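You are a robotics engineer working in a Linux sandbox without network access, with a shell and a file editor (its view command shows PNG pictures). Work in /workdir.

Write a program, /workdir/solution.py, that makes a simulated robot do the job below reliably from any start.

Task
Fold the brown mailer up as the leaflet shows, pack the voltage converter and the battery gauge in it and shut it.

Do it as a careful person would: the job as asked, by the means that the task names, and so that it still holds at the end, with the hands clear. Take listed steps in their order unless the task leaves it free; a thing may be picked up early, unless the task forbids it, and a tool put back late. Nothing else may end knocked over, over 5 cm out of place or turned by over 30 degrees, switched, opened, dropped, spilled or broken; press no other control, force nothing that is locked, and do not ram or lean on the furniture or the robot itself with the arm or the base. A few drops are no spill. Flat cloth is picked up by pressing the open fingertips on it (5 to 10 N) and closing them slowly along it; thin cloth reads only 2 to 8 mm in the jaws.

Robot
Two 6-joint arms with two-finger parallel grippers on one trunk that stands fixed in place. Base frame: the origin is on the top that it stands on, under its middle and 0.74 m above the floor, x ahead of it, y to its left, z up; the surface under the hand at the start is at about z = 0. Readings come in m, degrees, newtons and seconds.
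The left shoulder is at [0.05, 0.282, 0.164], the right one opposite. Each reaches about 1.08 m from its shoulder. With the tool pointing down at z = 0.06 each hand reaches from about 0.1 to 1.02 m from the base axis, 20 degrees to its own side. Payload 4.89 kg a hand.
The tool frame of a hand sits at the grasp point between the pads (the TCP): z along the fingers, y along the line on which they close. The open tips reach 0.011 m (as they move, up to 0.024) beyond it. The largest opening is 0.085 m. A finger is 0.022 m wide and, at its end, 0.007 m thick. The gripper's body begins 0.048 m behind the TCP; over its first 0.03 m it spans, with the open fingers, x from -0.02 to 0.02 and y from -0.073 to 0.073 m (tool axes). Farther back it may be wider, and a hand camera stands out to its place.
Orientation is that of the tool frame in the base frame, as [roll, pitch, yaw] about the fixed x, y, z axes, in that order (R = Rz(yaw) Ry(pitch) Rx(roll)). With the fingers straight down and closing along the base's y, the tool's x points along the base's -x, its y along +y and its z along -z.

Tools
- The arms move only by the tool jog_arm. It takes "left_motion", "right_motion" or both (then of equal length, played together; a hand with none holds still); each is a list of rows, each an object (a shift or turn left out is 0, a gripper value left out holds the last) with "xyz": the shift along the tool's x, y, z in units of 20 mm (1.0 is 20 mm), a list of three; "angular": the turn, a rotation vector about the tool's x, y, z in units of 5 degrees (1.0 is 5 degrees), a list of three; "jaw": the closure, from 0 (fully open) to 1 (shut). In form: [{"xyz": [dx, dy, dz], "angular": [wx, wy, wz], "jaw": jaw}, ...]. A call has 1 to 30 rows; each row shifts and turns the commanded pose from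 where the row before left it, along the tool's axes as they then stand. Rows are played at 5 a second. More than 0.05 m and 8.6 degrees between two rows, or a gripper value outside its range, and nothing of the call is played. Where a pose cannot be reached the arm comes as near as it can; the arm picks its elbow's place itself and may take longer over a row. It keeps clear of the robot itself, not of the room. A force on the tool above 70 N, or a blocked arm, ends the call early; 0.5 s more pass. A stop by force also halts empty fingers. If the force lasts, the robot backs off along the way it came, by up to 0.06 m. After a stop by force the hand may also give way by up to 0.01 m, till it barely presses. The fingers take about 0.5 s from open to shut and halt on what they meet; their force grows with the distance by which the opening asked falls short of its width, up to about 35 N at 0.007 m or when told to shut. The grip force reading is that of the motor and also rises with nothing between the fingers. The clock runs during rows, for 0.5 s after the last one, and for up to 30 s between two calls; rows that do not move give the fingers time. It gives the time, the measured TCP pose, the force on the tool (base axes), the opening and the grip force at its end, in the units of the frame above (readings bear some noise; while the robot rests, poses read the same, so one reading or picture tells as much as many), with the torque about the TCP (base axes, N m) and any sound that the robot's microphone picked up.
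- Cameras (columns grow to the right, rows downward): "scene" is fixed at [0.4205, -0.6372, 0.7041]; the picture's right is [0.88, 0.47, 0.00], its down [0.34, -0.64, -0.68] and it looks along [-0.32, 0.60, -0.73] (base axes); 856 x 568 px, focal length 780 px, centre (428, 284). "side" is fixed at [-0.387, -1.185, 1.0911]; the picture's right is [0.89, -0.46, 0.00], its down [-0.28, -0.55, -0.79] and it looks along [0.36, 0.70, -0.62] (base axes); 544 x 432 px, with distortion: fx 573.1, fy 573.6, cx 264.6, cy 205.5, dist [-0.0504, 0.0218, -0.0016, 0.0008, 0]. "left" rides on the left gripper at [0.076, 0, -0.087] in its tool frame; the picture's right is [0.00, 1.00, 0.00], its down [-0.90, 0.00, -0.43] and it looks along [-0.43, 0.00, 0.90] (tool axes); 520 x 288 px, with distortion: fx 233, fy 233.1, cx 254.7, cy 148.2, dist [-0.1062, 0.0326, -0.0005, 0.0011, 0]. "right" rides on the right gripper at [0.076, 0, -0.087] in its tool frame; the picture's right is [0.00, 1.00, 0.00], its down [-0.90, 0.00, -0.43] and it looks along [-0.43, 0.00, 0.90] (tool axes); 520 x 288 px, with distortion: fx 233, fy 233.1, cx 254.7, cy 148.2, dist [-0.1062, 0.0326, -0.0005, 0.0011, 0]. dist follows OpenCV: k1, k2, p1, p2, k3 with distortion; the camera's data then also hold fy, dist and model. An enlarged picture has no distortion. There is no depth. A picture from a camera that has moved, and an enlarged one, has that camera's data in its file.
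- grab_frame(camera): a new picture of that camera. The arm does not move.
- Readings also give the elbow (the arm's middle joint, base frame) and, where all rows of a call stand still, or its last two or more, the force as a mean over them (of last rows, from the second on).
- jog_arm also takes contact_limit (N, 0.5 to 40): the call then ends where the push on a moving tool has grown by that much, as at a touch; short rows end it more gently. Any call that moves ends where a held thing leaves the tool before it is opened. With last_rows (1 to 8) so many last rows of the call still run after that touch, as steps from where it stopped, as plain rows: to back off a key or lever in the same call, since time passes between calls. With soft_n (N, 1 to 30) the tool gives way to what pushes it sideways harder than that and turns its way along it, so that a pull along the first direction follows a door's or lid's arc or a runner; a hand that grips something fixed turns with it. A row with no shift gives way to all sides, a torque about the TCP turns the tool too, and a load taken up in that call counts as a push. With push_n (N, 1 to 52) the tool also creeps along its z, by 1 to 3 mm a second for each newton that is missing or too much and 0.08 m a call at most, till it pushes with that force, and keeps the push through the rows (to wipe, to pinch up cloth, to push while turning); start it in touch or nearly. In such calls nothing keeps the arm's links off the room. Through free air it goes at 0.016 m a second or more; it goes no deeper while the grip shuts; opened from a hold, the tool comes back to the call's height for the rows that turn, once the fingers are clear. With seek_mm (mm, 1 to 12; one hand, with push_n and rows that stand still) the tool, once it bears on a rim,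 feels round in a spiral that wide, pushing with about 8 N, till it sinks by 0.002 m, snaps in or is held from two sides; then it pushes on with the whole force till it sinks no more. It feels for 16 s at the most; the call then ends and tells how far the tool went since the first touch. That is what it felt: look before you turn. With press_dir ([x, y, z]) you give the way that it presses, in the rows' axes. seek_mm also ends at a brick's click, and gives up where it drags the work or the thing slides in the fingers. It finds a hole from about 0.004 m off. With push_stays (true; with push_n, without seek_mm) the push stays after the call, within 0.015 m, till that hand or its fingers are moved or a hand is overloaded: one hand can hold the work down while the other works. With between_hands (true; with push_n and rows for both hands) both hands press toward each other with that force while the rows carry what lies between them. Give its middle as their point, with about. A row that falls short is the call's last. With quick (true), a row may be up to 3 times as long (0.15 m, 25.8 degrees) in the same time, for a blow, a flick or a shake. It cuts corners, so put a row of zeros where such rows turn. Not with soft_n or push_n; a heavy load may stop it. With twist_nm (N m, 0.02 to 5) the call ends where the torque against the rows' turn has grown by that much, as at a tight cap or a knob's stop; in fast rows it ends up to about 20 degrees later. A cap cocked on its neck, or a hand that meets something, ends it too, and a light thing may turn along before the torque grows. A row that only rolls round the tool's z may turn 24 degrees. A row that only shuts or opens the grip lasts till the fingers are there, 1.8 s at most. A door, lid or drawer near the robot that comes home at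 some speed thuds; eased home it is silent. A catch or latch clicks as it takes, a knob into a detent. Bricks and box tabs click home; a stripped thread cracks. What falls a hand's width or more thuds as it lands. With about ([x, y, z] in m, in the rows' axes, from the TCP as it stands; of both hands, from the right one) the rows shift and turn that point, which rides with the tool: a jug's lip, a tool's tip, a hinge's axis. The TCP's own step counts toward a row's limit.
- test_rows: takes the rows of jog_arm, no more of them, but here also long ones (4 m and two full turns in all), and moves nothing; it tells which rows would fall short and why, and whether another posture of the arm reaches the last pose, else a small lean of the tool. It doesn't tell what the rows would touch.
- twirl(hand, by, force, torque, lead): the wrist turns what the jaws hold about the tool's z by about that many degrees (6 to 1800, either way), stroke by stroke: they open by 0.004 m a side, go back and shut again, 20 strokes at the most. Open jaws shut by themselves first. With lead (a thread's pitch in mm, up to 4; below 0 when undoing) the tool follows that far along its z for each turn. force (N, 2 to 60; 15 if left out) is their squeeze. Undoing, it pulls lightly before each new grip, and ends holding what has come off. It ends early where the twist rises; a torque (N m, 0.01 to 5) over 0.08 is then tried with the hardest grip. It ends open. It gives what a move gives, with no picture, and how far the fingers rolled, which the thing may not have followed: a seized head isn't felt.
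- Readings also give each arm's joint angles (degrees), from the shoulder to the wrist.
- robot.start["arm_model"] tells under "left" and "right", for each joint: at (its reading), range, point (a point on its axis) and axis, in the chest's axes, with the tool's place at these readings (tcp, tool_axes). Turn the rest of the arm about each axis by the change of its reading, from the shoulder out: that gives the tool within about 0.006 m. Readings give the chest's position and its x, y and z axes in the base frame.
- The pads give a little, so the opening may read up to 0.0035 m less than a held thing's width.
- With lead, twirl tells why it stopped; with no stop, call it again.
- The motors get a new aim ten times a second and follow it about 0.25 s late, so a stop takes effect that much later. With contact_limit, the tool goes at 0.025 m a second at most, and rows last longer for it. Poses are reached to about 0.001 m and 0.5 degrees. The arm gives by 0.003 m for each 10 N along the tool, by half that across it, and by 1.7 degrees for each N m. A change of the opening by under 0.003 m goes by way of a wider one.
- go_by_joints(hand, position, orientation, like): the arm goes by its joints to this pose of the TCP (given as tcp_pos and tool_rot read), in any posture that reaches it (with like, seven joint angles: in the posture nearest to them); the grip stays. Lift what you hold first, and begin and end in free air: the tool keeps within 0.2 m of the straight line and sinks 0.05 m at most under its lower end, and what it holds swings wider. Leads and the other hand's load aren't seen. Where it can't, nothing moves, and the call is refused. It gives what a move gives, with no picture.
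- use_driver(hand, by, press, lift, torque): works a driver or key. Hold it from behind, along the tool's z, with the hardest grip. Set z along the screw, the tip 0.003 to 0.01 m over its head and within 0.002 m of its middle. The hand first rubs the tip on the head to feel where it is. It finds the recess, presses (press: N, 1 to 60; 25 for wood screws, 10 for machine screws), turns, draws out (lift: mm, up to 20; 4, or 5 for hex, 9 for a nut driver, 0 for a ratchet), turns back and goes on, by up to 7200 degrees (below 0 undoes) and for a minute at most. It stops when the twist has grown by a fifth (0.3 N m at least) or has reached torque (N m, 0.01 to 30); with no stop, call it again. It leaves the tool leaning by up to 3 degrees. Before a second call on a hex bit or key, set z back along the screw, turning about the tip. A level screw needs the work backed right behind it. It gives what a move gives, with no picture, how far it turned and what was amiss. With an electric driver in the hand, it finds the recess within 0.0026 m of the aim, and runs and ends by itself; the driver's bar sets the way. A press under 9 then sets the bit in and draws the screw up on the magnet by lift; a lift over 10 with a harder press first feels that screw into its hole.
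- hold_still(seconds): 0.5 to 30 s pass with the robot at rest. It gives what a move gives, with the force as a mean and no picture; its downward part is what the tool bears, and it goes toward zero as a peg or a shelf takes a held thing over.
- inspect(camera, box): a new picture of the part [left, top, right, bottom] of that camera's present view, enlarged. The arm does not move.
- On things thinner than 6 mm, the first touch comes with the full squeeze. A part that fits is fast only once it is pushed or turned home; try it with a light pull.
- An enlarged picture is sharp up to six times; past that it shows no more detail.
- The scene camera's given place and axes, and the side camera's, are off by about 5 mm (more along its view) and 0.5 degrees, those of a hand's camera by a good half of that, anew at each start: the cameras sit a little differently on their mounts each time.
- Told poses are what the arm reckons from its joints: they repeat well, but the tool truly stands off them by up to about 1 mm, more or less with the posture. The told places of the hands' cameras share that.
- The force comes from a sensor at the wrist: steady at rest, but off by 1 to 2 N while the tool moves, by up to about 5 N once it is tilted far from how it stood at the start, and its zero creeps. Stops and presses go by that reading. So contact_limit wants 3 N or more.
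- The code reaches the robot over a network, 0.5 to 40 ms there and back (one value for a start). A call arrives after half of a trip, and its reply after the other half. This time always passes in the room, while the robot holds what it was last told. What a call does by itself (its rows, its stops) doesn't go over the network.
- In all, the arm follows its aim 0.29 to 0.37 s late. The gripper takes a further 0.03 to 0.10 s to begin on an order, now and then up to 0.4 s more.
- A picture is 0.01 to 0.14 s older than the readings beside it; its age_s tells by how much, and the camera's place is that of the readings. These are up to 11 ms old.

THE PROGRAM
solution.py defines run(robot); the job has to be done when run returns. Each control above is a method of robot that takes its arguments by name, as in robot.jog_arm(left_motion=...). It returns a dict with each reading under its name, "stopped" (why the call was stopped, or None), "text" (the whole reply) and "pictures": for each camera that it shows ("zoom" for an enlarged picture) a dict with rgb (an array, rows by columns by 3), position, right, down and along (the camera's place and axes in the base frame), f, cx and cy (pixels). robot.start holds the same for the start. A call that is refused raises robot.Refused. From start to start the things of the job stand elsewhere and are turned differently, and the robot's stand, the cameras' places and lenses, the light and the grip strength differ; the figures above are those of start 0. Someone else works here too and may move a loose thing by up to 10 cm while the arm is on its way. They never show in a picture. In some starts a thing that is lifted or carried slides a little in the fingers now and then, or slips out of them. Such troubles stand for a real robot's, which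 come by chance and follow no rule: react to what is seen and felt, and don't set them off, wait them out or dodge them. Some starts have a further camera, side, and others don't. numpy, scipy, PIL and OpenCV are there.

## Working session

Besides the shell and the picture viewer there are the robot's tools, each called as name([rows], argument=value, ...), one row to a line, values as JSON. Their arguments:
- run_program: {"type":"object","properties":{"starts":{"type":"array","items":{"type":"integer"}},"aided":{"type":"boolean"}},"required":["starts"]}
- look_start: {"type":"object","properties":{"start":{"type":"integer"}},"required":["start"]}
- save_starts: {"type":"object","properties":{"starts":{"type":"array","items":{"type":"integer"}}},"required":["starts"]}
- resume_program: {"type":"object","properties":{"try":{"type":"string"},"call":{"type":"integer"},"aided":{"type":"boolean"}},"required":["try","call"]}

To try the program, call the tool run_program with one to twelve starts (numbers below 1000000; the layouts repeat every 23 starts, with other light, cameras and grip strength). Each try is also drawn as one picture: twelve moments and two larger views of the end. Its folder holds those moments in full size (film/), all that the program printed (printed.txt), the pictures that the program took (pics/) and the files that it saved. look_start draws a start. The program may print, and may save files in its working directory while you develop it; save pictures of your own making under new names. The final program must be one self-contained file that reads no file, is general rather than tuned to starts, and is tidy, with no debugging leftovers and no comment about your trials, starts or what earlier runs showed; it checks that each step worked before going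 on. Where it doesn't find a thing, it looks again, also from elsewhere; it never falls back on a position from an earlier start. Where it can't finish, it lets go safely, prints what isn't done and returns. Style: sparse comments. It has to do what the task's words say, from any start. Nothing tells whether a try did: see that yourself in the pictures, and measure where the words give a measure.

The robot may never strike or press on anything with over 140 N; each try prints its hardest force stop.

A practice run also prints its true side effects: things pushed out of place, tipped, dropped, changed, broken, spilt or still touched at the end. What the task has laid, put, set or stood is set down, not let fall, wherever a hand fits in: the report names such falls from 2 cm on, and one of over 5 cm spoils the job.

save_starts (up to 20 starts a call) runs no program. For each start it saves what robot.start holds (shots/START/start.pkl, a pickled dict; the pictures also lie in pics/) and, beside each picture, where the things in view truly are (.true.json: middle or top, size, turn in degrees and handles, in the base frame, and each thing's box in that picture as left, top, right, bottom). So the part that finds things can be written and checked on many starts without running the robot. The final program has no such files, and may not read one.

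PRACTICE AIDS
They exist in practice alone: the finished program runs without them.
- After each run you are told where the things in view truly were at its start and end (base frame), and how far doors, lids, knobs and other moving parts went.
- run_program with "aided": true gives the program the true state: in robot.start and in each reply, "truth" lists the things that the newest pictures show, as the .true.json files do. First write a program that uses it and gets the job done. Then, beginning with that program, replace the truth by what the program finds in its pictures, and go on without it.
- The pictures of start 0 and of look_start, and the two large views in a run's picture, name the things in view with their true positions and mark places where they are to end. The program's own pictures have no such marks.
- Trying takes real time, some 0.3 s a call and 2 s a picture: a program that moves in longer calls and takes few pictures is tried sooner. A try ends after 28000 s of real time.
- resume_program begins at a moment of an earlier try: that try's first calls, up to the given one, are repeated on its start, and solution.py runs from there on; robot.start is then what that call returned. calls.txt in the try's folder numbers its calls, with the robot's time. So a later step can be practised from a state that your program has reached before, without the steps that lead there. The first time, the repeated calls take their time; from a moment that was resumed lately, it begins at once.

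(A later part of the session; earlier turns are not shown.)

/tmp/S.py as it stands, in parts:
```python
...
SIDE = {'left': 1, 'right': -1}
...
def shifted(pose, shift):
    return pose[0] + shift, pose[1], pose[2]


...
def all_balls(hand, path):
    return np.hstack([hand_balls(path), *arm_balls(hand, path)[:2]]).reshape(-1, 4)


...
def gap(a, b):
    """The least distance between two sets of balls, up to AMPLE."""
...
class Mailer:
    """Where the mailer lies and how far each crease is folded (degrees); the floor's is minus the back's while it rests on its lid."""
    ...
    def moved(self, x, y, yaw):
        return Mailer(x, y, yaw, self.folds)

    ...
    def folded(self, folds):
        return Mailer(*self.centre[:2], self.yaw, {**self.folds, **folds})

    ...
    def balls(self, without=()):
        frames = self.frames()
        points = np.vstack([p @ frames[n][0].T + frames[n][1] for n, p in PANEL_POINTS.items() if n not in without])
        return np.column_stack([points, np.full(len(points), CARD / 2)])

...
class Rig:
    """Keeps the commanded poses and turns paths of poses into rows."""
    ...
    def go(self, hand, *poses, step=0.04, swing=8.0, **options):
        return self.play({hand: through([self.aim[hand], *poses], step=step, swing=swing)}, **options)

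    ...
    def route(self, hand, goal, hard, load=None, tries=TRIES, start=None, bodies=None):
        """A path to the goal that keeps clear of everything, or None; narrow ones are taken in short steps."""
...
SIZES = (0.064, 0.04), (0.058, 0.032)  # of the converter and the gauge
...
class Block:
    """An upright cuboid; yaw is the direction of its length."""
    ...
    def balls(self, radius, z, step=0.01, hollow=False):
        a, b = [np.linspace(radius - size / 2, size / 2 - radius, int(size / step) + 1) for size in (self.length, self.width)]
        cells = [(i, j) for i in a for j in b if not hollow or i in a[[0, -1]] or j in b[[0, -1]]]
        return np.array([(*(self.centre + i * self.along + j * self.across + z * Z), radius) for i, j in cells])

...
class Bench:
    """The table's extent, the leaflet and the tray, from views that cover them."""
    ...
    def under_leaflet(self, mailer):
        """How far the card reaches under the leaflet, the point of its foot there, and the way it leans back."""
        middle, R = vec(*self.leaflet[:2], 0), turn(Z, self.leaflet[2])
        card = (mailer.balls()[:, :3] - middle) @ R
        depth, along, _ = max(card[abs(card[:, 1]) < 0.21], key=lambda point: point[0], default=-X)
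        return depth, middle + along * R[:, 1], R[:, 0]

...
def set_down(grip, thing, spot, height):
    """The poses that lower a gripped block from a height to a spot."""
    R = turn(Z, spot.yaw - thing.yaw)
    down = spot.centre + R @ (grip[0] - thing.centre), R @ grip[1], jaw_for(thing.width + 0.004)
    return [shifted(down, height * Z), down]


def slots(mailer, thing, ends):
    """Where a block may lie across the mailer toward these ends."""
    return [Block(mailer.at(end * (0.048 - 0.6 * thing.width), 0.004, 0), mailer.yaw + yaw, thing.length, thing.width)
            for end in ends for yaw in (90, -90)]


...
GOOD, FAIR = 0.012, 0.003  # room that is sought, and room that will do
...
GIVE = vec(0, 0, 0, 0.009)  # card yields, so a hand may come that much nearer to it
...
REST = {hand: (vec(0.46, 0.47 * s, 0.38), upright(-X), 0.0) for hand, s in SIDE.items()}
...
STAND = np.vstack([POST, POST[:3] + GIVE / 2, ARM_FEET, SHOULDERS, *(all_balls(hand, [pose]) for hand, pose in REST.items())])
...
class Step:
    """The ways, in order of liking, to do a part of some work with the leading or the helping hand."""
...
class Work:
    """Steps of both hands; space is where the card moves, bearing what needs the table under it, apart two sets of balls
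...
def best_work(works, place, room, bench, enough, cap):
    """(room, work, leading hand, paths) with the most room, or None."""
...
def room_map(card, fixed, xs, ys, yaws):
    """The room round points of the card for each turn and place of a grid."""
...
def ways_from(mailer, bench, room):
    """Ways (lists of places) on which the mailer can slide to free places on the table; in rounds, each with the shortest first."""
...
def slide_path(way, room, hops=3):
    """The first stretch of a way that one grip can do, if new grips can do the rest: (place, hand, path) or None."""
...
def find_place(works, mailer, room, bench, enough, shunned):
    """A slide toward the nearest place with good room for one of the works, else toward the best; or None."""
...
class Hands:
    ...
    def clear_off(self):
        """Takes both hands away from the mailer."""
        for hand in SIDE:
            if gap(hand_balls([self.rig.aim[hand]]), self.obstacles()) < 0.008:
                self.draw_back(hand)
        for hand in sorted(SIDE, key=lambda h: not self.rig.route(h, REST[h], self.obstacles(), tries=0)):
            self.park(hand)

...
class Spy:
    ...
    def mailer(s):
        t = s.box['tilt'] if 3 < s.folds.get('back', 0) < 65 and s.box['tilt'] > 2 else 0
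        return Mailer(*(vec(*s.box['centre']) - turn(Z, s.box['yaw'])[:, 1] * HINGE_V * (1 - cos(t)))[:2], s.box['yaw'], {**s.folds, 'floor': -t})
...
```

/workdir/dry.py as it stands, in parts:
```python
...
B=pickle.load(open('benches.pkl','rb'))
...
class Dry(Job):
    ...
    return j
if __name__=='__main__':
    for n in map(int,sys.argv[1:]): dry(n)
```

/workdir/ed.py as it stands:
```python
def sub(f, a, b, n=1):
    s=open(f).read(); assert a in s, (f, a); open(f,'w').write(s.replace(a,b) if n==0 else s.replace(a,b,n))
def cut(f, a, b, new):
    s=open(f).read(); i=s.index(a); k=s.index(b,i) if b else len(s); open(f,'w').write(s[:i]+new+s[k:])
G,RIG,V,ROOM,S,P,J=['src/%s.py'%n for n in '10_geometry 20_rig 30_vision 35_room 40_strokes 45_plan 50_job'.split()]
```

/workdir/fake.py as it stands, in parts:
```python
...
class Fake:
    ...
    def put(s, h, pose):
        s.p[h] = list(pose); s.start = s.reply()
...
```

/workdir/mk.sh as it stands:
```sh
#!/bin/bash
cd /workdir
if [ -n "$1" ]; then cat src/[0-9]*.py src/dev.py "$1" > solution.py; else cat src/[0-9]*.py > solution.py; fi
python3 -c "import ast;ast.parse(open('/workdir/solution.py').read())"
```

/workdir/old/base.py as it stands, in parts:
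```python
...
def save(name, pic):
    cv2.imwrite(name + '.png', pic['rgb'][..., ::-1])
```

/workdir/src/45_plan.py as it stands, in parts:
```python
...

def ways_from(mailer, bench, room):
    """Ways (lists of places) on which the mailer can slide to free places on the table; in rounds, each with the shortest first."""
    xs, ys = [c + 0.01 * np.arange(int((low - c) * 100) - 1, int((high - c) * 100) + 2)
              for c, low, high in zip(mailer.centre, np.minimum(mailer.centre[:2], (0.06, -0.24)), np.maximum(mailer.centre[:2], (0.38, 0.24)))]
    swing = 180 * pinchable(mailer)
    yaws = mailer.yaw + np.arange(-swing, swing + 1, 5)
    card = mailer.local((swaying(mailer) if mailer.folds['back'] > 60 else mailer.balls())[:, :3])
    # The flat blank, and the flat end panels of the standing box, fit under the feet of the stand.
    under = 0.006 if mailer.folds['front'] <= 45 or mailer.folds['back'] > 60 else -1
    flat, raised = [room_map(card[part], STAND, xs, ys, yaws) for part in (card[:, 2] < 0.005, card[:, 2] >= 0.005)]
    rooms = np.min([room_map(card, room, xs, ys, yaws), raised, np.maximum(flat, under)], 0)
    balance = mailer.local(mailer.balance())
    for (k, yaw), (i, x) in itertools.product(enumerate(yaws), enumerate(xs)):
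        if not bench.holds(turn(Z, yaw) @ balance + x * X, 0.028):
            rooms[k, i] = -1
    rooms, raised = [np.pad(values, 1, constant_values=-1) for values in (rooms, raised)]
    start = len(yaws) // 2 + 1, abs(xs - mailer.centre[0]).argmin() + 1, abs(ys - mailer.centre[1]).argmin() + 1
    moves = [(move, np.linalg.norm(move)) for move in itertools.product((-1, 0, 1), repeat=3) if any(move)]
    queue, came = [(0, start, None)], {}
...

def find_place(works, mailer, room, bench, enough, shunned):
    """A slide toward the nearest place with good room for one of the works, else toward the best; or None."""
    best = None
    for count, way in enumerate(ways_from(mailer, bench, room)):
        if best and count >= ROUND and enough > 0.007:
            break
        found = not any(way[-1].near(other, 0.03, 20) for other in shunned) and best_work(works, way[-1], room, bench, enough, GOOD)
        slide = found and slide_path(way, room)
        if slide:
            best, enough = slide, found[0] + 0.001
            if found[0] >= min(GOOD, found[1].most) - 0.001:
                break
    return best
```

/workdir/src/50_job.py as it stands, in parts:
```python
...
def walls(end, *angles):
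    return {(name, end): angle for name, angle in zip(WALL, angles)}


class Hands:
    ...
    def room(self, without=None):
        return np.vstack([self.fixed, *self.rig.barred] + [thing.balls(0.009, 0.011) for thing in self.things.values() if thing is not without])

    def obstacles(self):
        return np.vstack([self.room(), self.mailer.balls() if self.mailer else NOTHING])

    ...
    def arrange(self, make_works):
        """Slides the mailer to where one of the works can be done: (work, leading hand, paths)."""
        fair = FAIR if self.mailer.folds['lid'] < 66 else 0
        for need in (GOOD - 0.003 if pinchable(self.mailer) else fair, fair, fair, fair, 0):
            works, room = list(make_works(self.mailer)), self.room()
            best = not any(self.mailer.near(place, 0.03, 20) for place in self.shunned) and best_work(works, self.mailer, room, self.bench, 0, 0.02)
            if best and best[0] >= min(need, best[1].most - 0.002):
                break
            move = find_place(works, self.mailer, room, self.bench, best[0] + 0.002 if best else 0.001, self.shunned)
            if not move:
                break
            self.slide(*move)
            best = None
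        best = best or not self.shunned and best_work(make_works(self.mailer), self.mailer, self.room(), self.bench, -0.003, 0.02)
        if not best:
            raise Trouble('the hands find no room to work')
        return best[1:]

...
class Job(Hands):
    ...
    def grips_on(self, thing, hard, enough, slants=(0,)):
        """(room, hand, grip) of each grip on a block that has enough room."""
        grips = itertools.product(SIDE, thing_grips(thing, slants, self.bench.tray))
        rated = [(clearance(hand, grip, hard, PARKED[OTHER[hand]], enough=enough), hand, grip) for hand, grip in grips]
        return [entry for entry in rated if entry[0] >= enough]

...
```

View /tmp/ends.png

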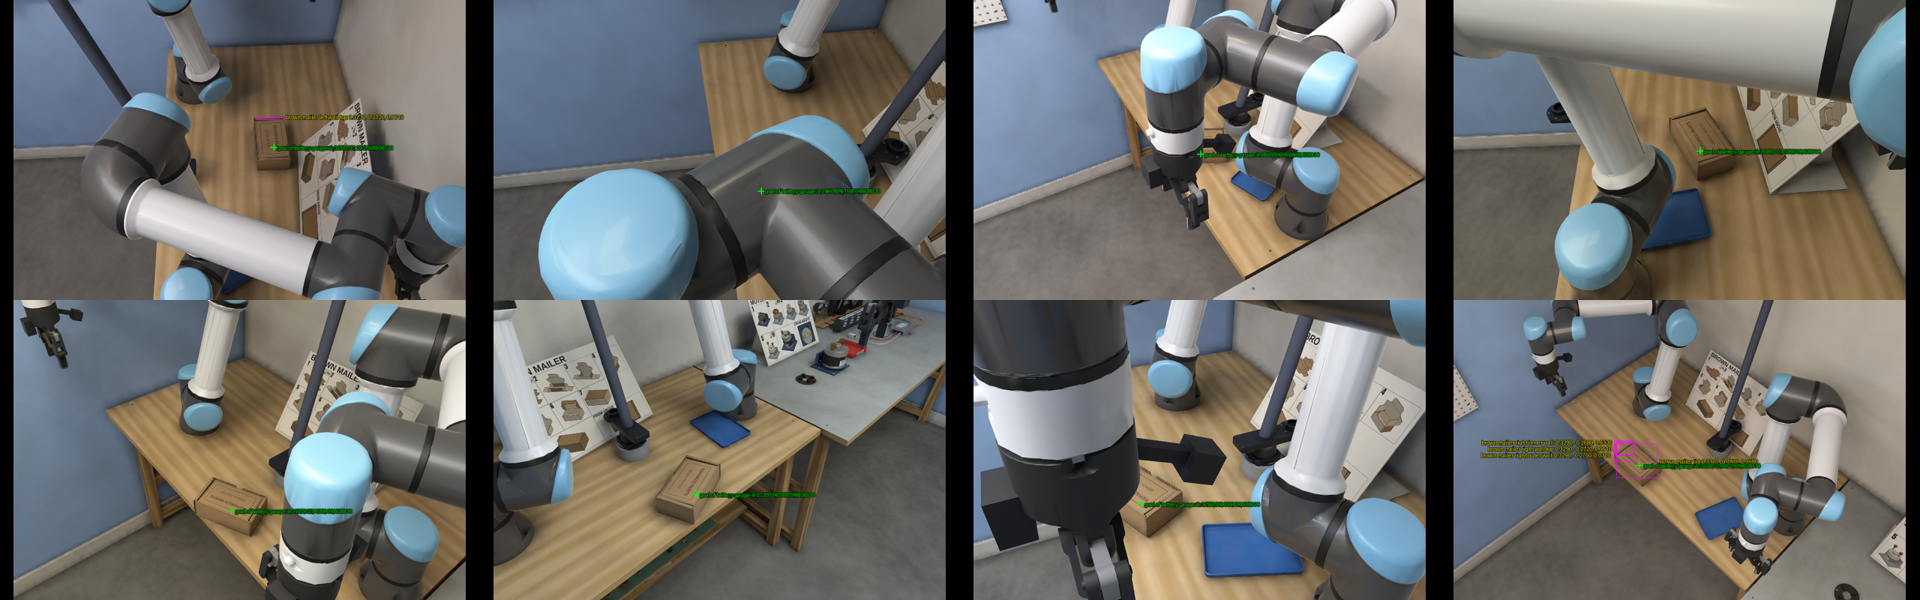

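View /workdir/runs/070_start133/film.png

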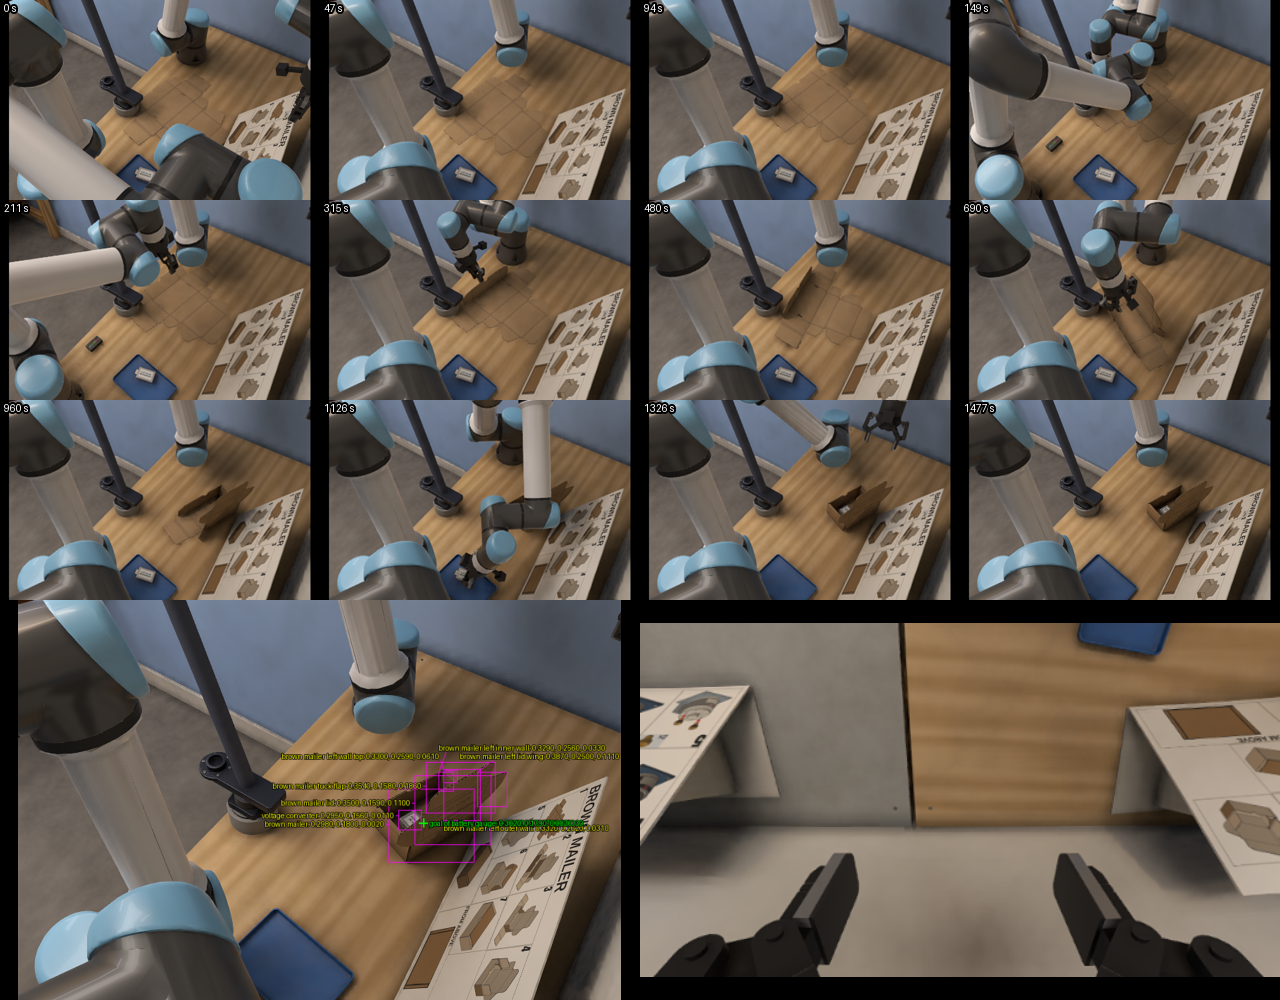

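View /workdir/runs/070_start131/film.png

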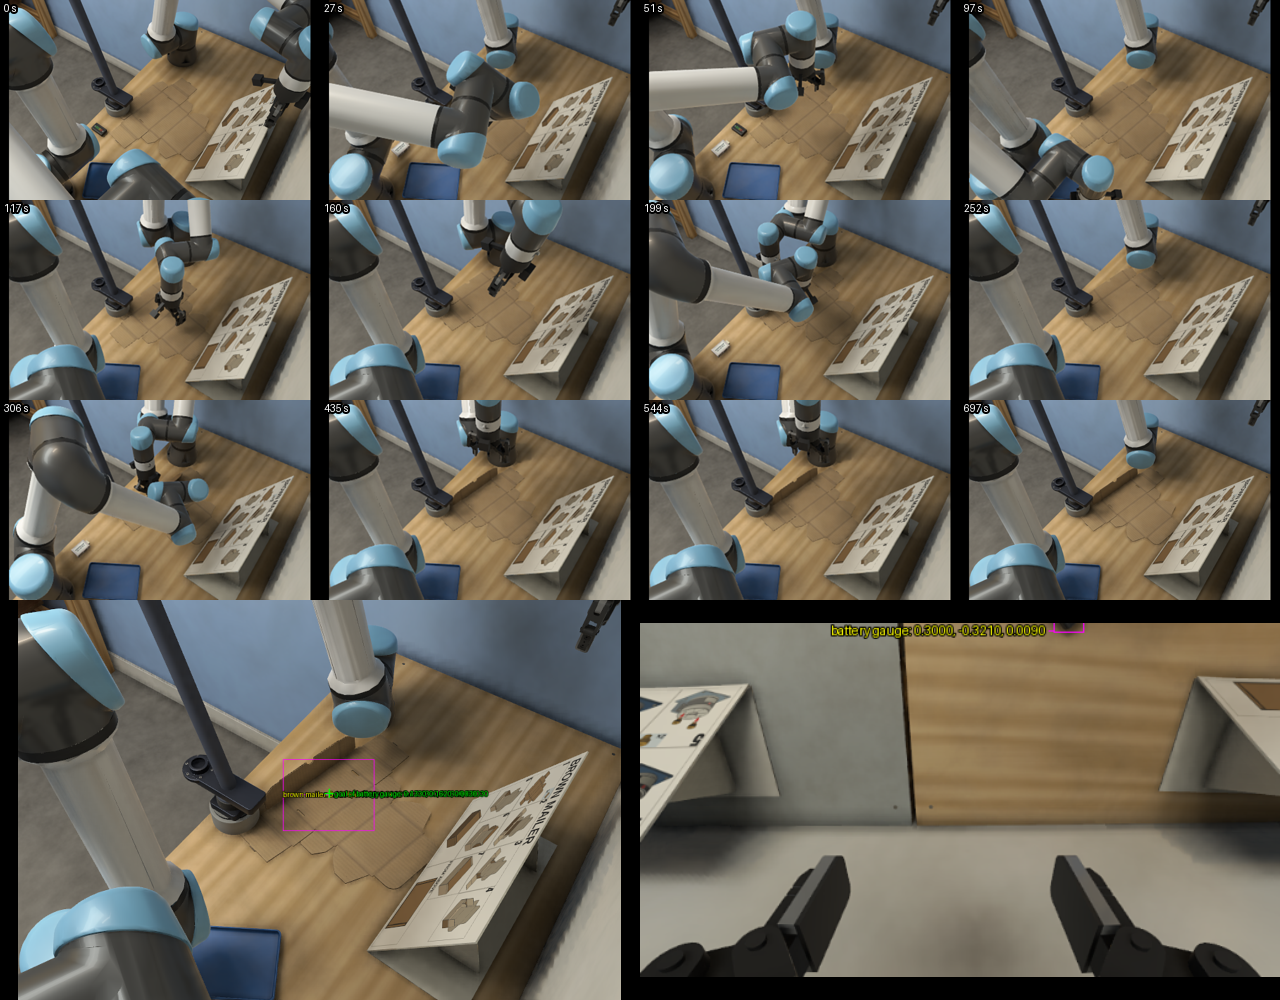

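```bash
cd /workdir; export OMP_NUM_THREADS=1; cat > /tmp/p131.py <<'E'
exec(open('dry.py').read().split("if __name__")[0])
def setup(n,m):
    f=Fake(n); j=Dry(f); o=B[n]; j.out=[]
    for h in SIDE: f.put(h,REST[h])
    j.rig=Rig(f); j.mailer=m; j.bench=b=Bench.__new__(Bench); b.__dict__.update(o['bench']); b.tray=Block(*o['tray']); j.fixed=b.balls(); return j
if __name__=='__main__':
    j=setup(16,Mailer(0.129,0.163,-103).folded({'front':80}))
    j.things={SIZES[0]:Block((0.01,-0.227),84,*SIZES[0]),SIZES[1]:Block((0.3,-0.321),45,*SIZES[1])}
    m=j.mailer; card=m.balls(); print('leaflet',j.bench.leaflet,'under',j.bench.under_leaflet(m)[0],'room',gap(card,j.room()),'raised',gap(card[card[:,2]>=.005],STAND),'flat',gap(card[card[:,2]<.005],STAND))
    t=time.time(); W=list(ways_from(m,j.bench,j.room())); print(len(W),time.time()-t)
    for w in W[:12]: print([(round(p.centre[0]*100),round(p.centre[1]*100),round(p.yaw)) for p in w], bool(slide_path(w,j.room())))
    for yaw in (-108,-103,-98,-93):
        print(yaw)
        for dx in (-.01,0,.01,.02):
            row=[]
            for dy in (-.02,-.01,0,.01):
                c=m.moved(.129+dx,.163+dy,yaw).balls(); row.append('c%3.0f r%3.0f f%3.0f'%(1000*gap(c,j.room()),1000*gap(c[c[:,2]>=.005],STAND),1000*gap(c[c[:,2]<.005],STAND)))
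            print('  ',dx,' | '.join(row))
E
cat > /tmp/p133.py <<'E'
exec(open('/tmp/p131.py').read().split("if __name__=='__main__':\n    j=")[0])
F={'front':89,'back':87}
for e in (1,-1): F.update({**walls(e,90,85,95),('front ear',e):90,('back ear',e):90})
j=setup(18,Mailer(0.298,0.18,-112).folded(F)); thing=Block((0.008,-0.203),-95,*SIZES[1]); j.things={SIZES[1]:thing}; ends=[-1]
G=[(r,h,g) for r,h,g in j.grips_on(thing,j.room(thing)-GIVE,GOOD)]; print([(h,round(r*1000)) for r,h,g in G])
G=[(h,g) for r,h,g in G if j.rig.route(h,g[0],j.obstacles(),tries=0)]; print(len(G))
card=j.mailer.balls(without=['floor'])
for h,g in G:
    st=Step(True,[set_down(g[1],thing,s,0.08) for s in slots(j.mailer,thing,ends)],card); print(h,np.round(st.rooms,3),g[1][1][:,2].round(2))
t=time.time(); W=list(ways_from(j.mailer,j.bench,j.room())); print(len(W),time.time()-t,flush=True)
E
(timeout 60 python3 -u /tmp/p133.py > /tmp/o133 2>&1 &); timeout 60 python3 -u /tmp/p131.py; python3 - <<'E'
from PIL import Image
import glob
out=Image.new('RGB',(4*520,3*288))
for r,n in enumerate((132,127,120)):
    fs=sorted(glob.glob('/workdir/runs/070_start%d/pics/*.png'%n))
    for k,f in enumerate([fs[-22],fs[-14],fs[-2],fs[-1]]): out.paste(Image.open(f),(k*520,r*288))
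out.save('/tmp/ends.png')
E
cat /tmp/o133
```

```text
leaflet (np.float64(0.4020000000000007), np.float64(0.09200000000000047), np.float64(2.0)) under -0.0027552212329392247 room -0.0027222645356027365 raised 0.011375110109418394 flat -0.009094330914272445
1 0.44817566871643066
[(13, 16, -103), (13, 15, -103)] True
-108
   -0.01 c 10 r-10 f-29 | c 10 r -1 f-32 | c  9 r  8 f-35 | c  9 r 17 f-37
   0 c -0 r -4 f-20 | c -0 r  4 f-22 | c -1 r 12 f-25 | c -1 r 21 f-28
   0.01 c-10 r  3 f-11 | c-10 r 10 f-13 | c-11 r 18 f-15 | c-11 r 26 f-18
   0.02 c-20 r 11 f -1 | c-20 r 17 f -4 | c-21 r 24 f -6 | c-21 r 30 f -9
-103
   -0.01 c  8 r-10 f-16 | c  8 r -3 f-17 | c  7 r  5 f-18 | c  7 r 14 f-20
   0 c -2 r -2 f -6 | c -2 r  4 f -8 | c -3 r 11 f -9 | c -3 r 19 f-11
   0.01 c-12 r  7 f  4 | c-12 r 12 f  2 | c-13 r 18 f  1 | c-13 r 25 f -2
   0.02 c-22 r 16 f 14 | c-22 r 20 f 12 | c-23 r 26 f 10 | c-23 r 30 f  8
-98
   -0.01 c  8 r -5 f-15 | c  7 r  0 f-22 | c  7 r  7 f-30 | c  6 r 14 f-36
   0 c -2 r  4 f -8 | c -3 r  9 f-16 | c -3 r 14 f-22 | c -4 r 21 f-28
   0.01 c-12 r 14 f -1 | c-13 r 18 f -8 | c-13 r 22 f-14 | c-14 r 28 f-19
   0.02 c-22 r 23 f  6 | c-23 r 27 f -0 | c-22 r 30 f -5 | c-23 r 30 f-10
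-93
   -0.01 c  9 r  4 f-22 | c  9 r  7 f-31 | c  8 r 12 f-40 | c  8 r 17 f-48
   0 c -1 r 13 f-17 | c -1 r 16 f-26 | c -2 r 20 f-34 | c -2 r 25 f-41
   0.01 c-11 r 23 f-12 | c-11 r 25 f-20 | c-12 r 29 f-27 | c-12 r 28 f-34
   0.02 c-21 r 30 f -6 | c-21 r 30 f-13 | c-22 r 30 f-20 | c-22 r 30 f-26
[('right', 29), ('right', 13), ('right', 29), ('right', 13)]
4
right [ 0.006 -0.029] [-0.03 -0.37 -0.93]
right [ 0.004 -0.016] [-0.04 -0.5  -0.87]
right [ 0.006 -0.029] [-0.03 -0.37 -0.93]
right [ 0.004 -0.016] [-0.04 -0.5  -0.87]
```

View /tmp/ends.png

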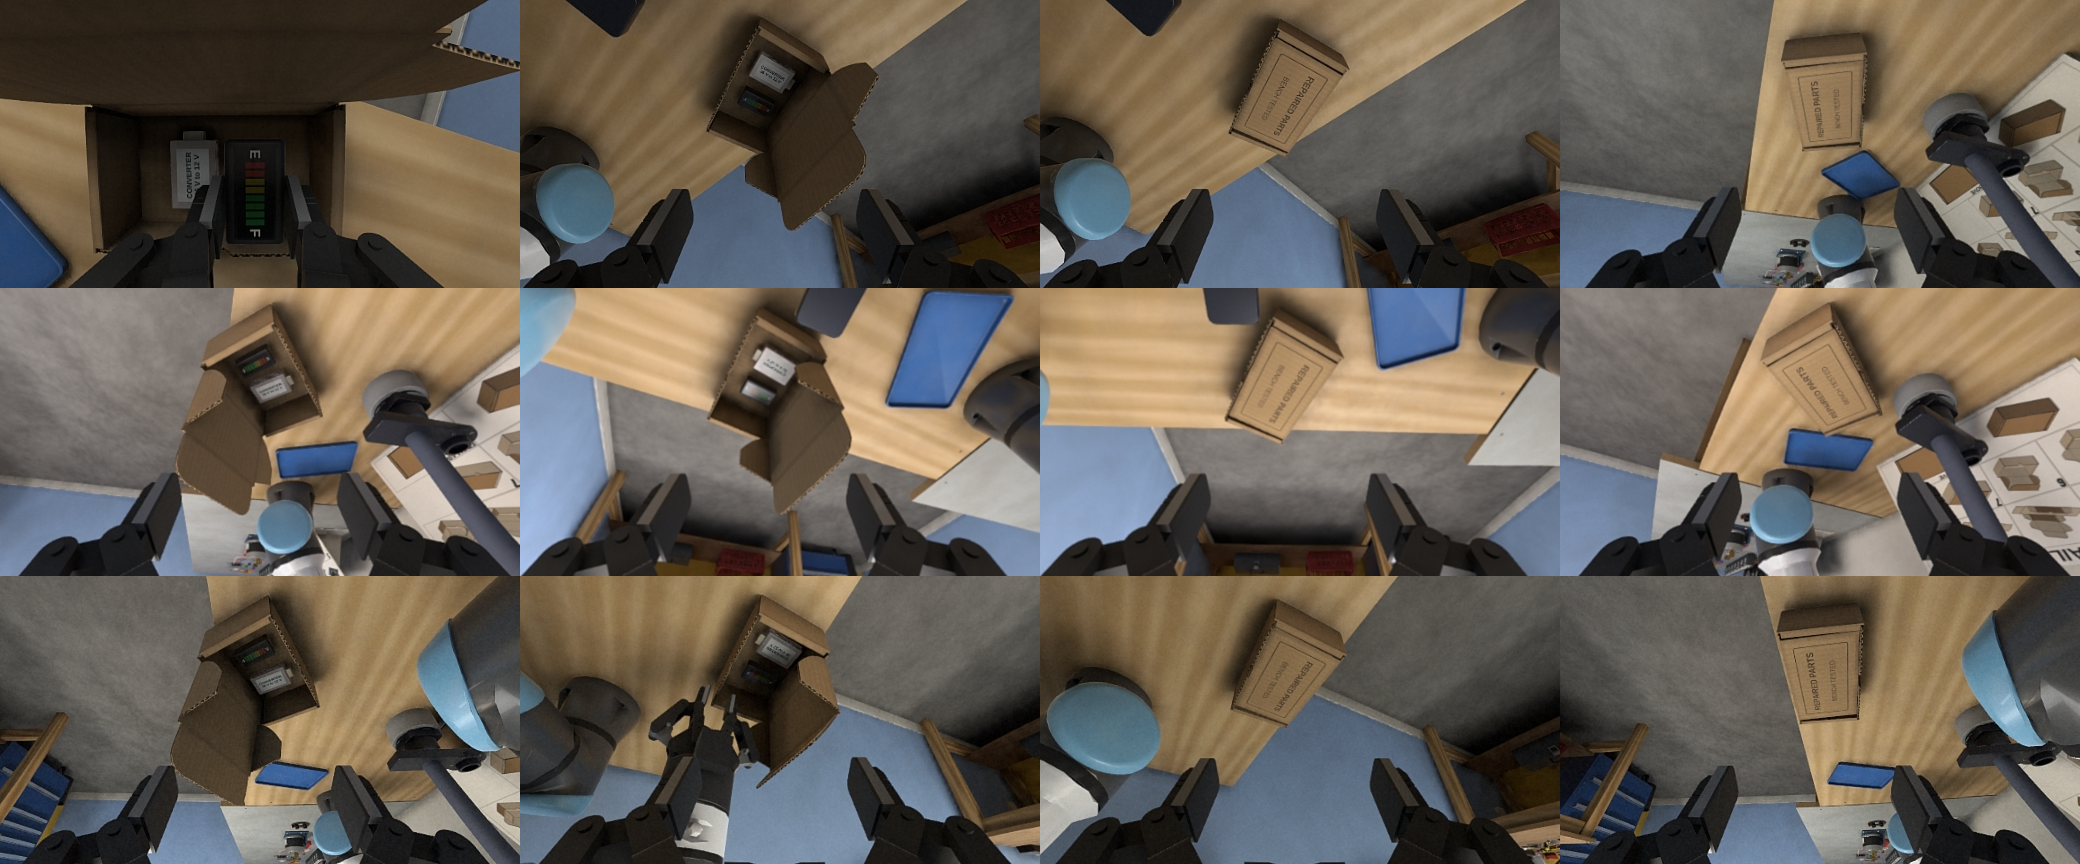

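```bash
cd /workdir; export OMP_NUM_THREADS=1; cat /tmp/o133 | tail -1; cat >> /tmp/p133.py <<'E'
def works(mailer):
    card = mailer.balls(without=['floor'])
    for hand, grip in G:
        step = Step(True, [set_down(grip[1], thing, slot, 0.08) for slot in slots(mailer, thing, ends)], card)
        if max(step.rooms) >= FAIR:
            yield Work(mailer, 0, [step], apart=(card, all_balls(hand, grip)), hands=[hand])
Wk=list(works(j.mailer)); room=j.room(); print('here',best_work(Wk,j.mailer,room,j.bench,-0.05,0.02))
n=0
for k,w in enumerate(W[:1200]):
    b=best_work(Wk,w[-1],room,j.bench,0.001,GOOD)
    if b:
        print(k,w[-1].centre.round(2),w[-1].yaw,round(b[0]*1000),bool(slide_path(w,room)),flush=True); n+=1
        if n>12: break
print('yaws',sorted({round(w[-1].yaw) for w in W}))
E
timeout 70 python3 -u /tmp/p133.py | tail -18 & cat > /tmp/e2.py <<'E'
from ed import *
sub(P,'''def ways_from(mailer, bench, room):
    """Ways (lists of places) on which the mailer can slide to free places on the table; in rounds, each with the shortest first."""
''','''def ways_from(mailer, bench, room, wedged):
    """Ways (lists of places) on which the mailer can slide to free places on the table; in rounds, each with the shortest first.

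    A mailer that is wedged in may brush past things."""
''')
sub(P,"under = 0.006 if mailer.folds['front'] <= 45","under = 0.006 if wedged or mailer.folds['front'] <= 45")
sub(P,"rooms = np.min([room_map(card, room, xs, ys, yaws), raised,","rooms = np.min([room_map(card, room - wedged * GIVE, xs, ys, yaws), raised,")
sub(P,"def find_place(works, mailer, room, bench, enough, shunned):","def find_place(works, mailer, room, bench, enough, shunned, wedged=False):")
sub(P,"enumerate(ways_from(mailer, bench, room)):","enumerate(ways_from(mailer, bench, room, wedged)):")
sub(J,"""            if not move:
                break
""","""            if not move and not best:
                move = find_place(works, self.mailer, room, self.bench, 0.001, self.shunned, wedged=True)
            if not move:
                break
""")
E
wait; PYTHONPATH=. python3 /tmp/e2.py; grep -n "find_place\|ways_from" src/dev.py dry.py
```

```text
3184 4.776324510574341
       [-0.3473, -0.9272, -0.1403],
       [ 0.3746, -0.    , -0.9272]]), 0.5764705882352941), (array([0.3047, 0.2083, 0.0313]), array([[ 0.8597, -0.3746,  0.3473],
       [-0.3473, -0.9272, -0.1403],
       [ 0.3746, -0.    , -0.9272]]), 0.5764705882352941)]])
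9 [0.3  0.12 0.  ] -102 2 True
13 [0.31 0.11 0.  ] -107 4 True
18 [0.28 0.12 0.  ] -87 4 True
19 [0.32 0.15 0.  ] -77 4 True
21 [0.29 0.21 0.  ] -147 2 True
24 [0.29 0.09 0.  ] -107 4 True
29 [0.29 0.14 0.  ] -147 1 True
34 [0.31 0.11 0.  ] -72 4 True
35 [0.29 0.13 0.  ] -67 4 True
36 [0.25 0.11 0.  ] -77 4 True
39 [0.28 0.21 0.  ] -162 2 True
43 [0.27 0.12 0.  ] -157 2 True
47 [0.28 0.07 0.  ] -97 4 True
yaws [-292, -287, -282, -277, -272, -267, -262, -257, -252, -247, -242, -237, -232, -227, -222, -217, -212, -207, -202, -197, -192, -187, -182, -177, -172, -167, -162, -157, -152, -147, -142, -137, -132, -127, -122, -117, -112, -107, -102, -97, -92, -87, -82, -77, -72, -67, -62, -57, -52, -47, -42, -37, -32, -27, -22, -17, -12, -7, -2, 3, 8, 13, 18, 23, 28, 33, 38, 43, 48, 53, 58, 63, 68]
```

```bash
cd /workdir; export OMP_NUM_THREADS=1; ./mk.sh e0.py; cp solution.py /tmp/S.py; (sed 's/ways_from(m,j.bench,j.room())/ways_from(m,j.bench,j.room(),True)/; /for yaw in/,$d' /tmp/p131.py > /tmp/q131.py; cat >> /tmp/q131.py <<'E'
    j.out=[]; t=time.time(); j.rig.touch=lambda hand,shift,**k: j.rig.go(hand,shifted(j.rig.aim[hand],shift*.5)); go=j.rig.go; j.rig.go=lambda *a,contact_limit=None,**k: go(*a,**k)
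    for st in (j.crease_back,j.fold_back):
        st(); j.clear_off(); print(j.out,time.time()-t,flush=True)
E
timeout 200 python3 -u /tmp/q131.py > /tmp/o131 2>&1 &) ; ls runs/070_start133/pics/*.png | sed 's/.*\///; s/.png//' | tr '\n' ' '; cat runs/070_start133/pics/004_left.json | tr -d ' \n' | cut -c1-600; echo; grep -n "class View" -A28 src/30_vision.py; grep -n grab runs/070_start133/calls.txt | tail -32 | tr '\n' ';'; sed -n '/^class Bench/,/def find_tray/p' src/35_room.py
```

```text
000_left 000_right 000_scene 000_side 004_left 006_left 009_left 013_right 015_right 018_right 022_left 027_right 034_left 044_left 050_right 056_left 060_right 068_right 096_left 101_right 109_right 127_left 133_right 139_left 146_left 151_right 156_left 163_left 167_right 171_left 192_left 198_right 203_right 211_left 215_right 218_left 241_left 245_right 252_left 260_left 264_right 269_left 291_right 317_left 322_right 328_left 338_left 343_right 347_left 369_right 396_left 400_right 404_left 419_left 422_right 427_left 437_left 444_left 447_right 452_left 456_right 460_left 464_right 469_left 472_right 476_left 480_right 484_left 489_right 492_left 496_right 500_left 505_right {"position":[0.199,0.2004,0.4695],"right":[0.0021,1.0,-0.0],"down":[0.9831,-0.002,0.1831],"along":[0.1831,-0.0004,-0.9831],"f":233.0,"cx":254.7,"cy":148.2,"fy":233.1,"dist":[-0.1062,0.0326,-0.0005,0.0011,0],"model":"radial","age_s":0.113}

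32:class View:
33-    """A picture with its camera; mount corrects the told place (turn and shift in the camera's axes)."""
34-
35-    def __init__(self, name, picture, robot_balls, mounts):
36-        self.name, self.picture, self.mounts, self.rgb = name, picture, mounts, picture['rgb']
37-        self.told = np.column_stack([picture[k] for k in ('right', 'down', 'along')])
38-        self.free = np.ones(self.rgb.shape[:2], np.uint8)
39-        rim = np.array([(cos(a), sin(a), 0) for a in range(0, 360, 30)])
40-        for ball in robot_balls:
41-            ray = ball[:3] - self.place()[0]
42-            if ray @ self.told[:, 2] > 1.2 * ball[3] and np.linalg.norm(ray) > ball[3] + 0.012:
43-                disc = rim @ np.linalg.svd(ray[None])[2][[1, 2, 0]]
44-                cv2.fillConvexPoly(self.free, np.clip(self.project(ball[:3] + 1.1 * ball[3] * disc), -4000, 4000).astype(np.int32), 0)
45-        self.free = cv2.erode(self.free, np.ones((7, 7)), borderValue=0) > 0
46-        self.grey = np.log(self.rgb.mean(2, dtype='f4') + 12)
47-        self.energy = line_strength(self.grey)
48-        self.lines = squash(self.energy, self.free)
49-
50-    def place(self, mount=None):
51-        mount = self.mounts[self.name] if mount is None else mount
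52-        return self.picture['position'] + self.told @ mount[3:], self.told @ cv2.Rodrigues(mount[:3])[0]
53-
54-    def project(self, points, mount=None):
55-        position, axes = self.place(mount)
56-        local, c = (points - position) @ axes, self.picture
57-        depth = np.maximum(local[..., 2], np.hypot(local[..., 0], local[..., 1]) / 5 + 1e-6)
58-        x, y = local[..., 0] / depth, local[..., 1] / depth
59-        k1, k2, p1, p2, k3 = c.get('dist', np.zeros(5))
60-        r = np.minimum(x * x + y * y, 2.5)
226:226 739.8 s grab_frame;247:247 801.7 s grab_frame;271:271 861.8 s grab_frame;276:276 874.5 s grab_frame;281:281 910.2 s grab_frame;291:291 942.6 s grab_frame;296:296 954.1 s grab_frame;299:299 966.9 s grab_frame;320:320 1027.7 s grab_frame;346:346 1088.5 s grab_frame;350:350 1099.4 s grab_frame;354:354 1118.2 s grab_frame;368:368 1151.5 s grab_frame;371:371 1161.4 s grab_frame;376:376 1183.4 s grab_frame;385:385 1212.3 s grab_frame;392:392 1231.2 s grab_frame;395:395 1241.0 s grab_frame;399:399 1254.3 s grab_frame;403:403 1265.4 s grab_frame;407:407 1291.2 s grab_frame;411:411 1302.0 s grab_frame;415:415 1326.4 s grab_frame;418:418 1336.2 s grab_frame;422:422 1358.9 s grab_frame;426:426 1369.6 s grab_frame;430:430 1392.2 s grab_frame;434:434 1402.8 s grab_frame;437:437 1426.1 s grab_frame;441:441 1436.8 s grab_frame;445:445 1459.4 s grab_frame;449:449 1470.0 s grab_frame;class Bench:
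    """The table's extent, the leaflet and the tray, from views that cover them."""

    def __init__(self, views):
        xs, ys = np.arange(-0.35, 0.7, 0.004), np.arange(-0.44, 0.44, 0.004)
        near = plane(np.arange(0.03, 0.28, 0.01), np.arange(-0.3, 0.3, 0.01), 0)
        self.wood = {}
        for name in {view.name for view in views}:
            seen = [view.at(blueness(view), near) for view in views if view.name == name]
            self.wood[name] = np.percentile(np.concatenate([tint[free] for tint, free in seen]), 40)
        wood = mosaic(views, [self.tint(view) < 0.25 for view in views], xs, ys, [0])
        rows = ndimage.label(((wood > 0.5).sum(1) > 0.2 * np.isfinite(wood).sum(1)) | np.isnan(wood).all(1))[0]
        self.depth = xs[rows == rows[np.searchsorted(xs, 0.15)]][[0, -1]]
        self.grid, self.leaflet, self.tray = (xs, ys), None, None
        self.find_leaflet(views)
        self.find_tray(views)

    def tint(self, view):
        return blueness(view) - self.wood[view.name]

    def neutral(self, view):
        """How much each pixel looks like the things' grey and black, or like the gauge's green and red."""
        tint, green = self.tint(view), blueness(view, 1) - 0.4 * blueness(view)
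        odd = abs(green - np.median(green)) - 0.13
        return np.clip(np.minimum(np.maximum(tint - 0.2, odd), 0.85 - tint) * 7 + 0.5, 0, 1)

    def holds(self, points, margin):
        return bool(np.all((points[..., 0] > self.depth[0] + margin) & (points[..., 0] < self.depth[1] - margin)))

    def find_leaflet(self, views, mailer=None, doubt=0):
        """The middle of the leaflet's foot and the way it leans back; True if a new place beats the known one by more than doubt."""
        xs, ys = self.grid
        paper = np.nan_to_num(mosaic(views, [(abs(self.tint(view) - 0.5) < 0.25) - 0.5 for view in views], xs, ys, [0], mailer)).astype('f4')
        paper[(xs < self.depth[0] + 0.03) | (xs > self.depth[1] - 0.03)] = 0
        cells, away, found, known = plane(*[np.arange(-66, 67) * (xs[1] - xs[0])] * 2, 0), plane(xs, ys, 0) - 0.15 * X, [], 0
        for yaw in self.leaflet[2] + np.arange(-36, 37, 2) if self.leaflet else np.arange(0, 360, 2):
            back, along = np.moveaxis(cells @ turn(Z, yaw)[:, :2], -1, 0)
            sign = np.where((back > 0) & (abs(along) < 0.21), 1, -1) * (abs(back) < 0.02) * (abs(along) < 0.25)
            score = cv2.filter2D(paper, -1, sign.astype('f4'), borderType=cv2.BORDER_CONSTANT)
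            score[away @ turn(Z, yaw)[:, 0] < np.maximum(0.15, 0.75 * np.linalg.norm(away, axis=2))] = 0
            i, j = np.unravel_index(score.argmax(), score.shape)
            found.append((score[i, j], xs[i], ys[j], yaw))
            if self.leaflet and yaw == self.leaflet[2]:
                known = score[np.hypot(xs[:, None] - self.leaflet[0], ys - self.leaflet[1]) < 0.01].max()
        moved = max(found)[0] > known + doubt
        if moved or not self.leaflet:
            self.leaflet = max(found)[1:]
        return moved

    def find_tray(self, views):
```

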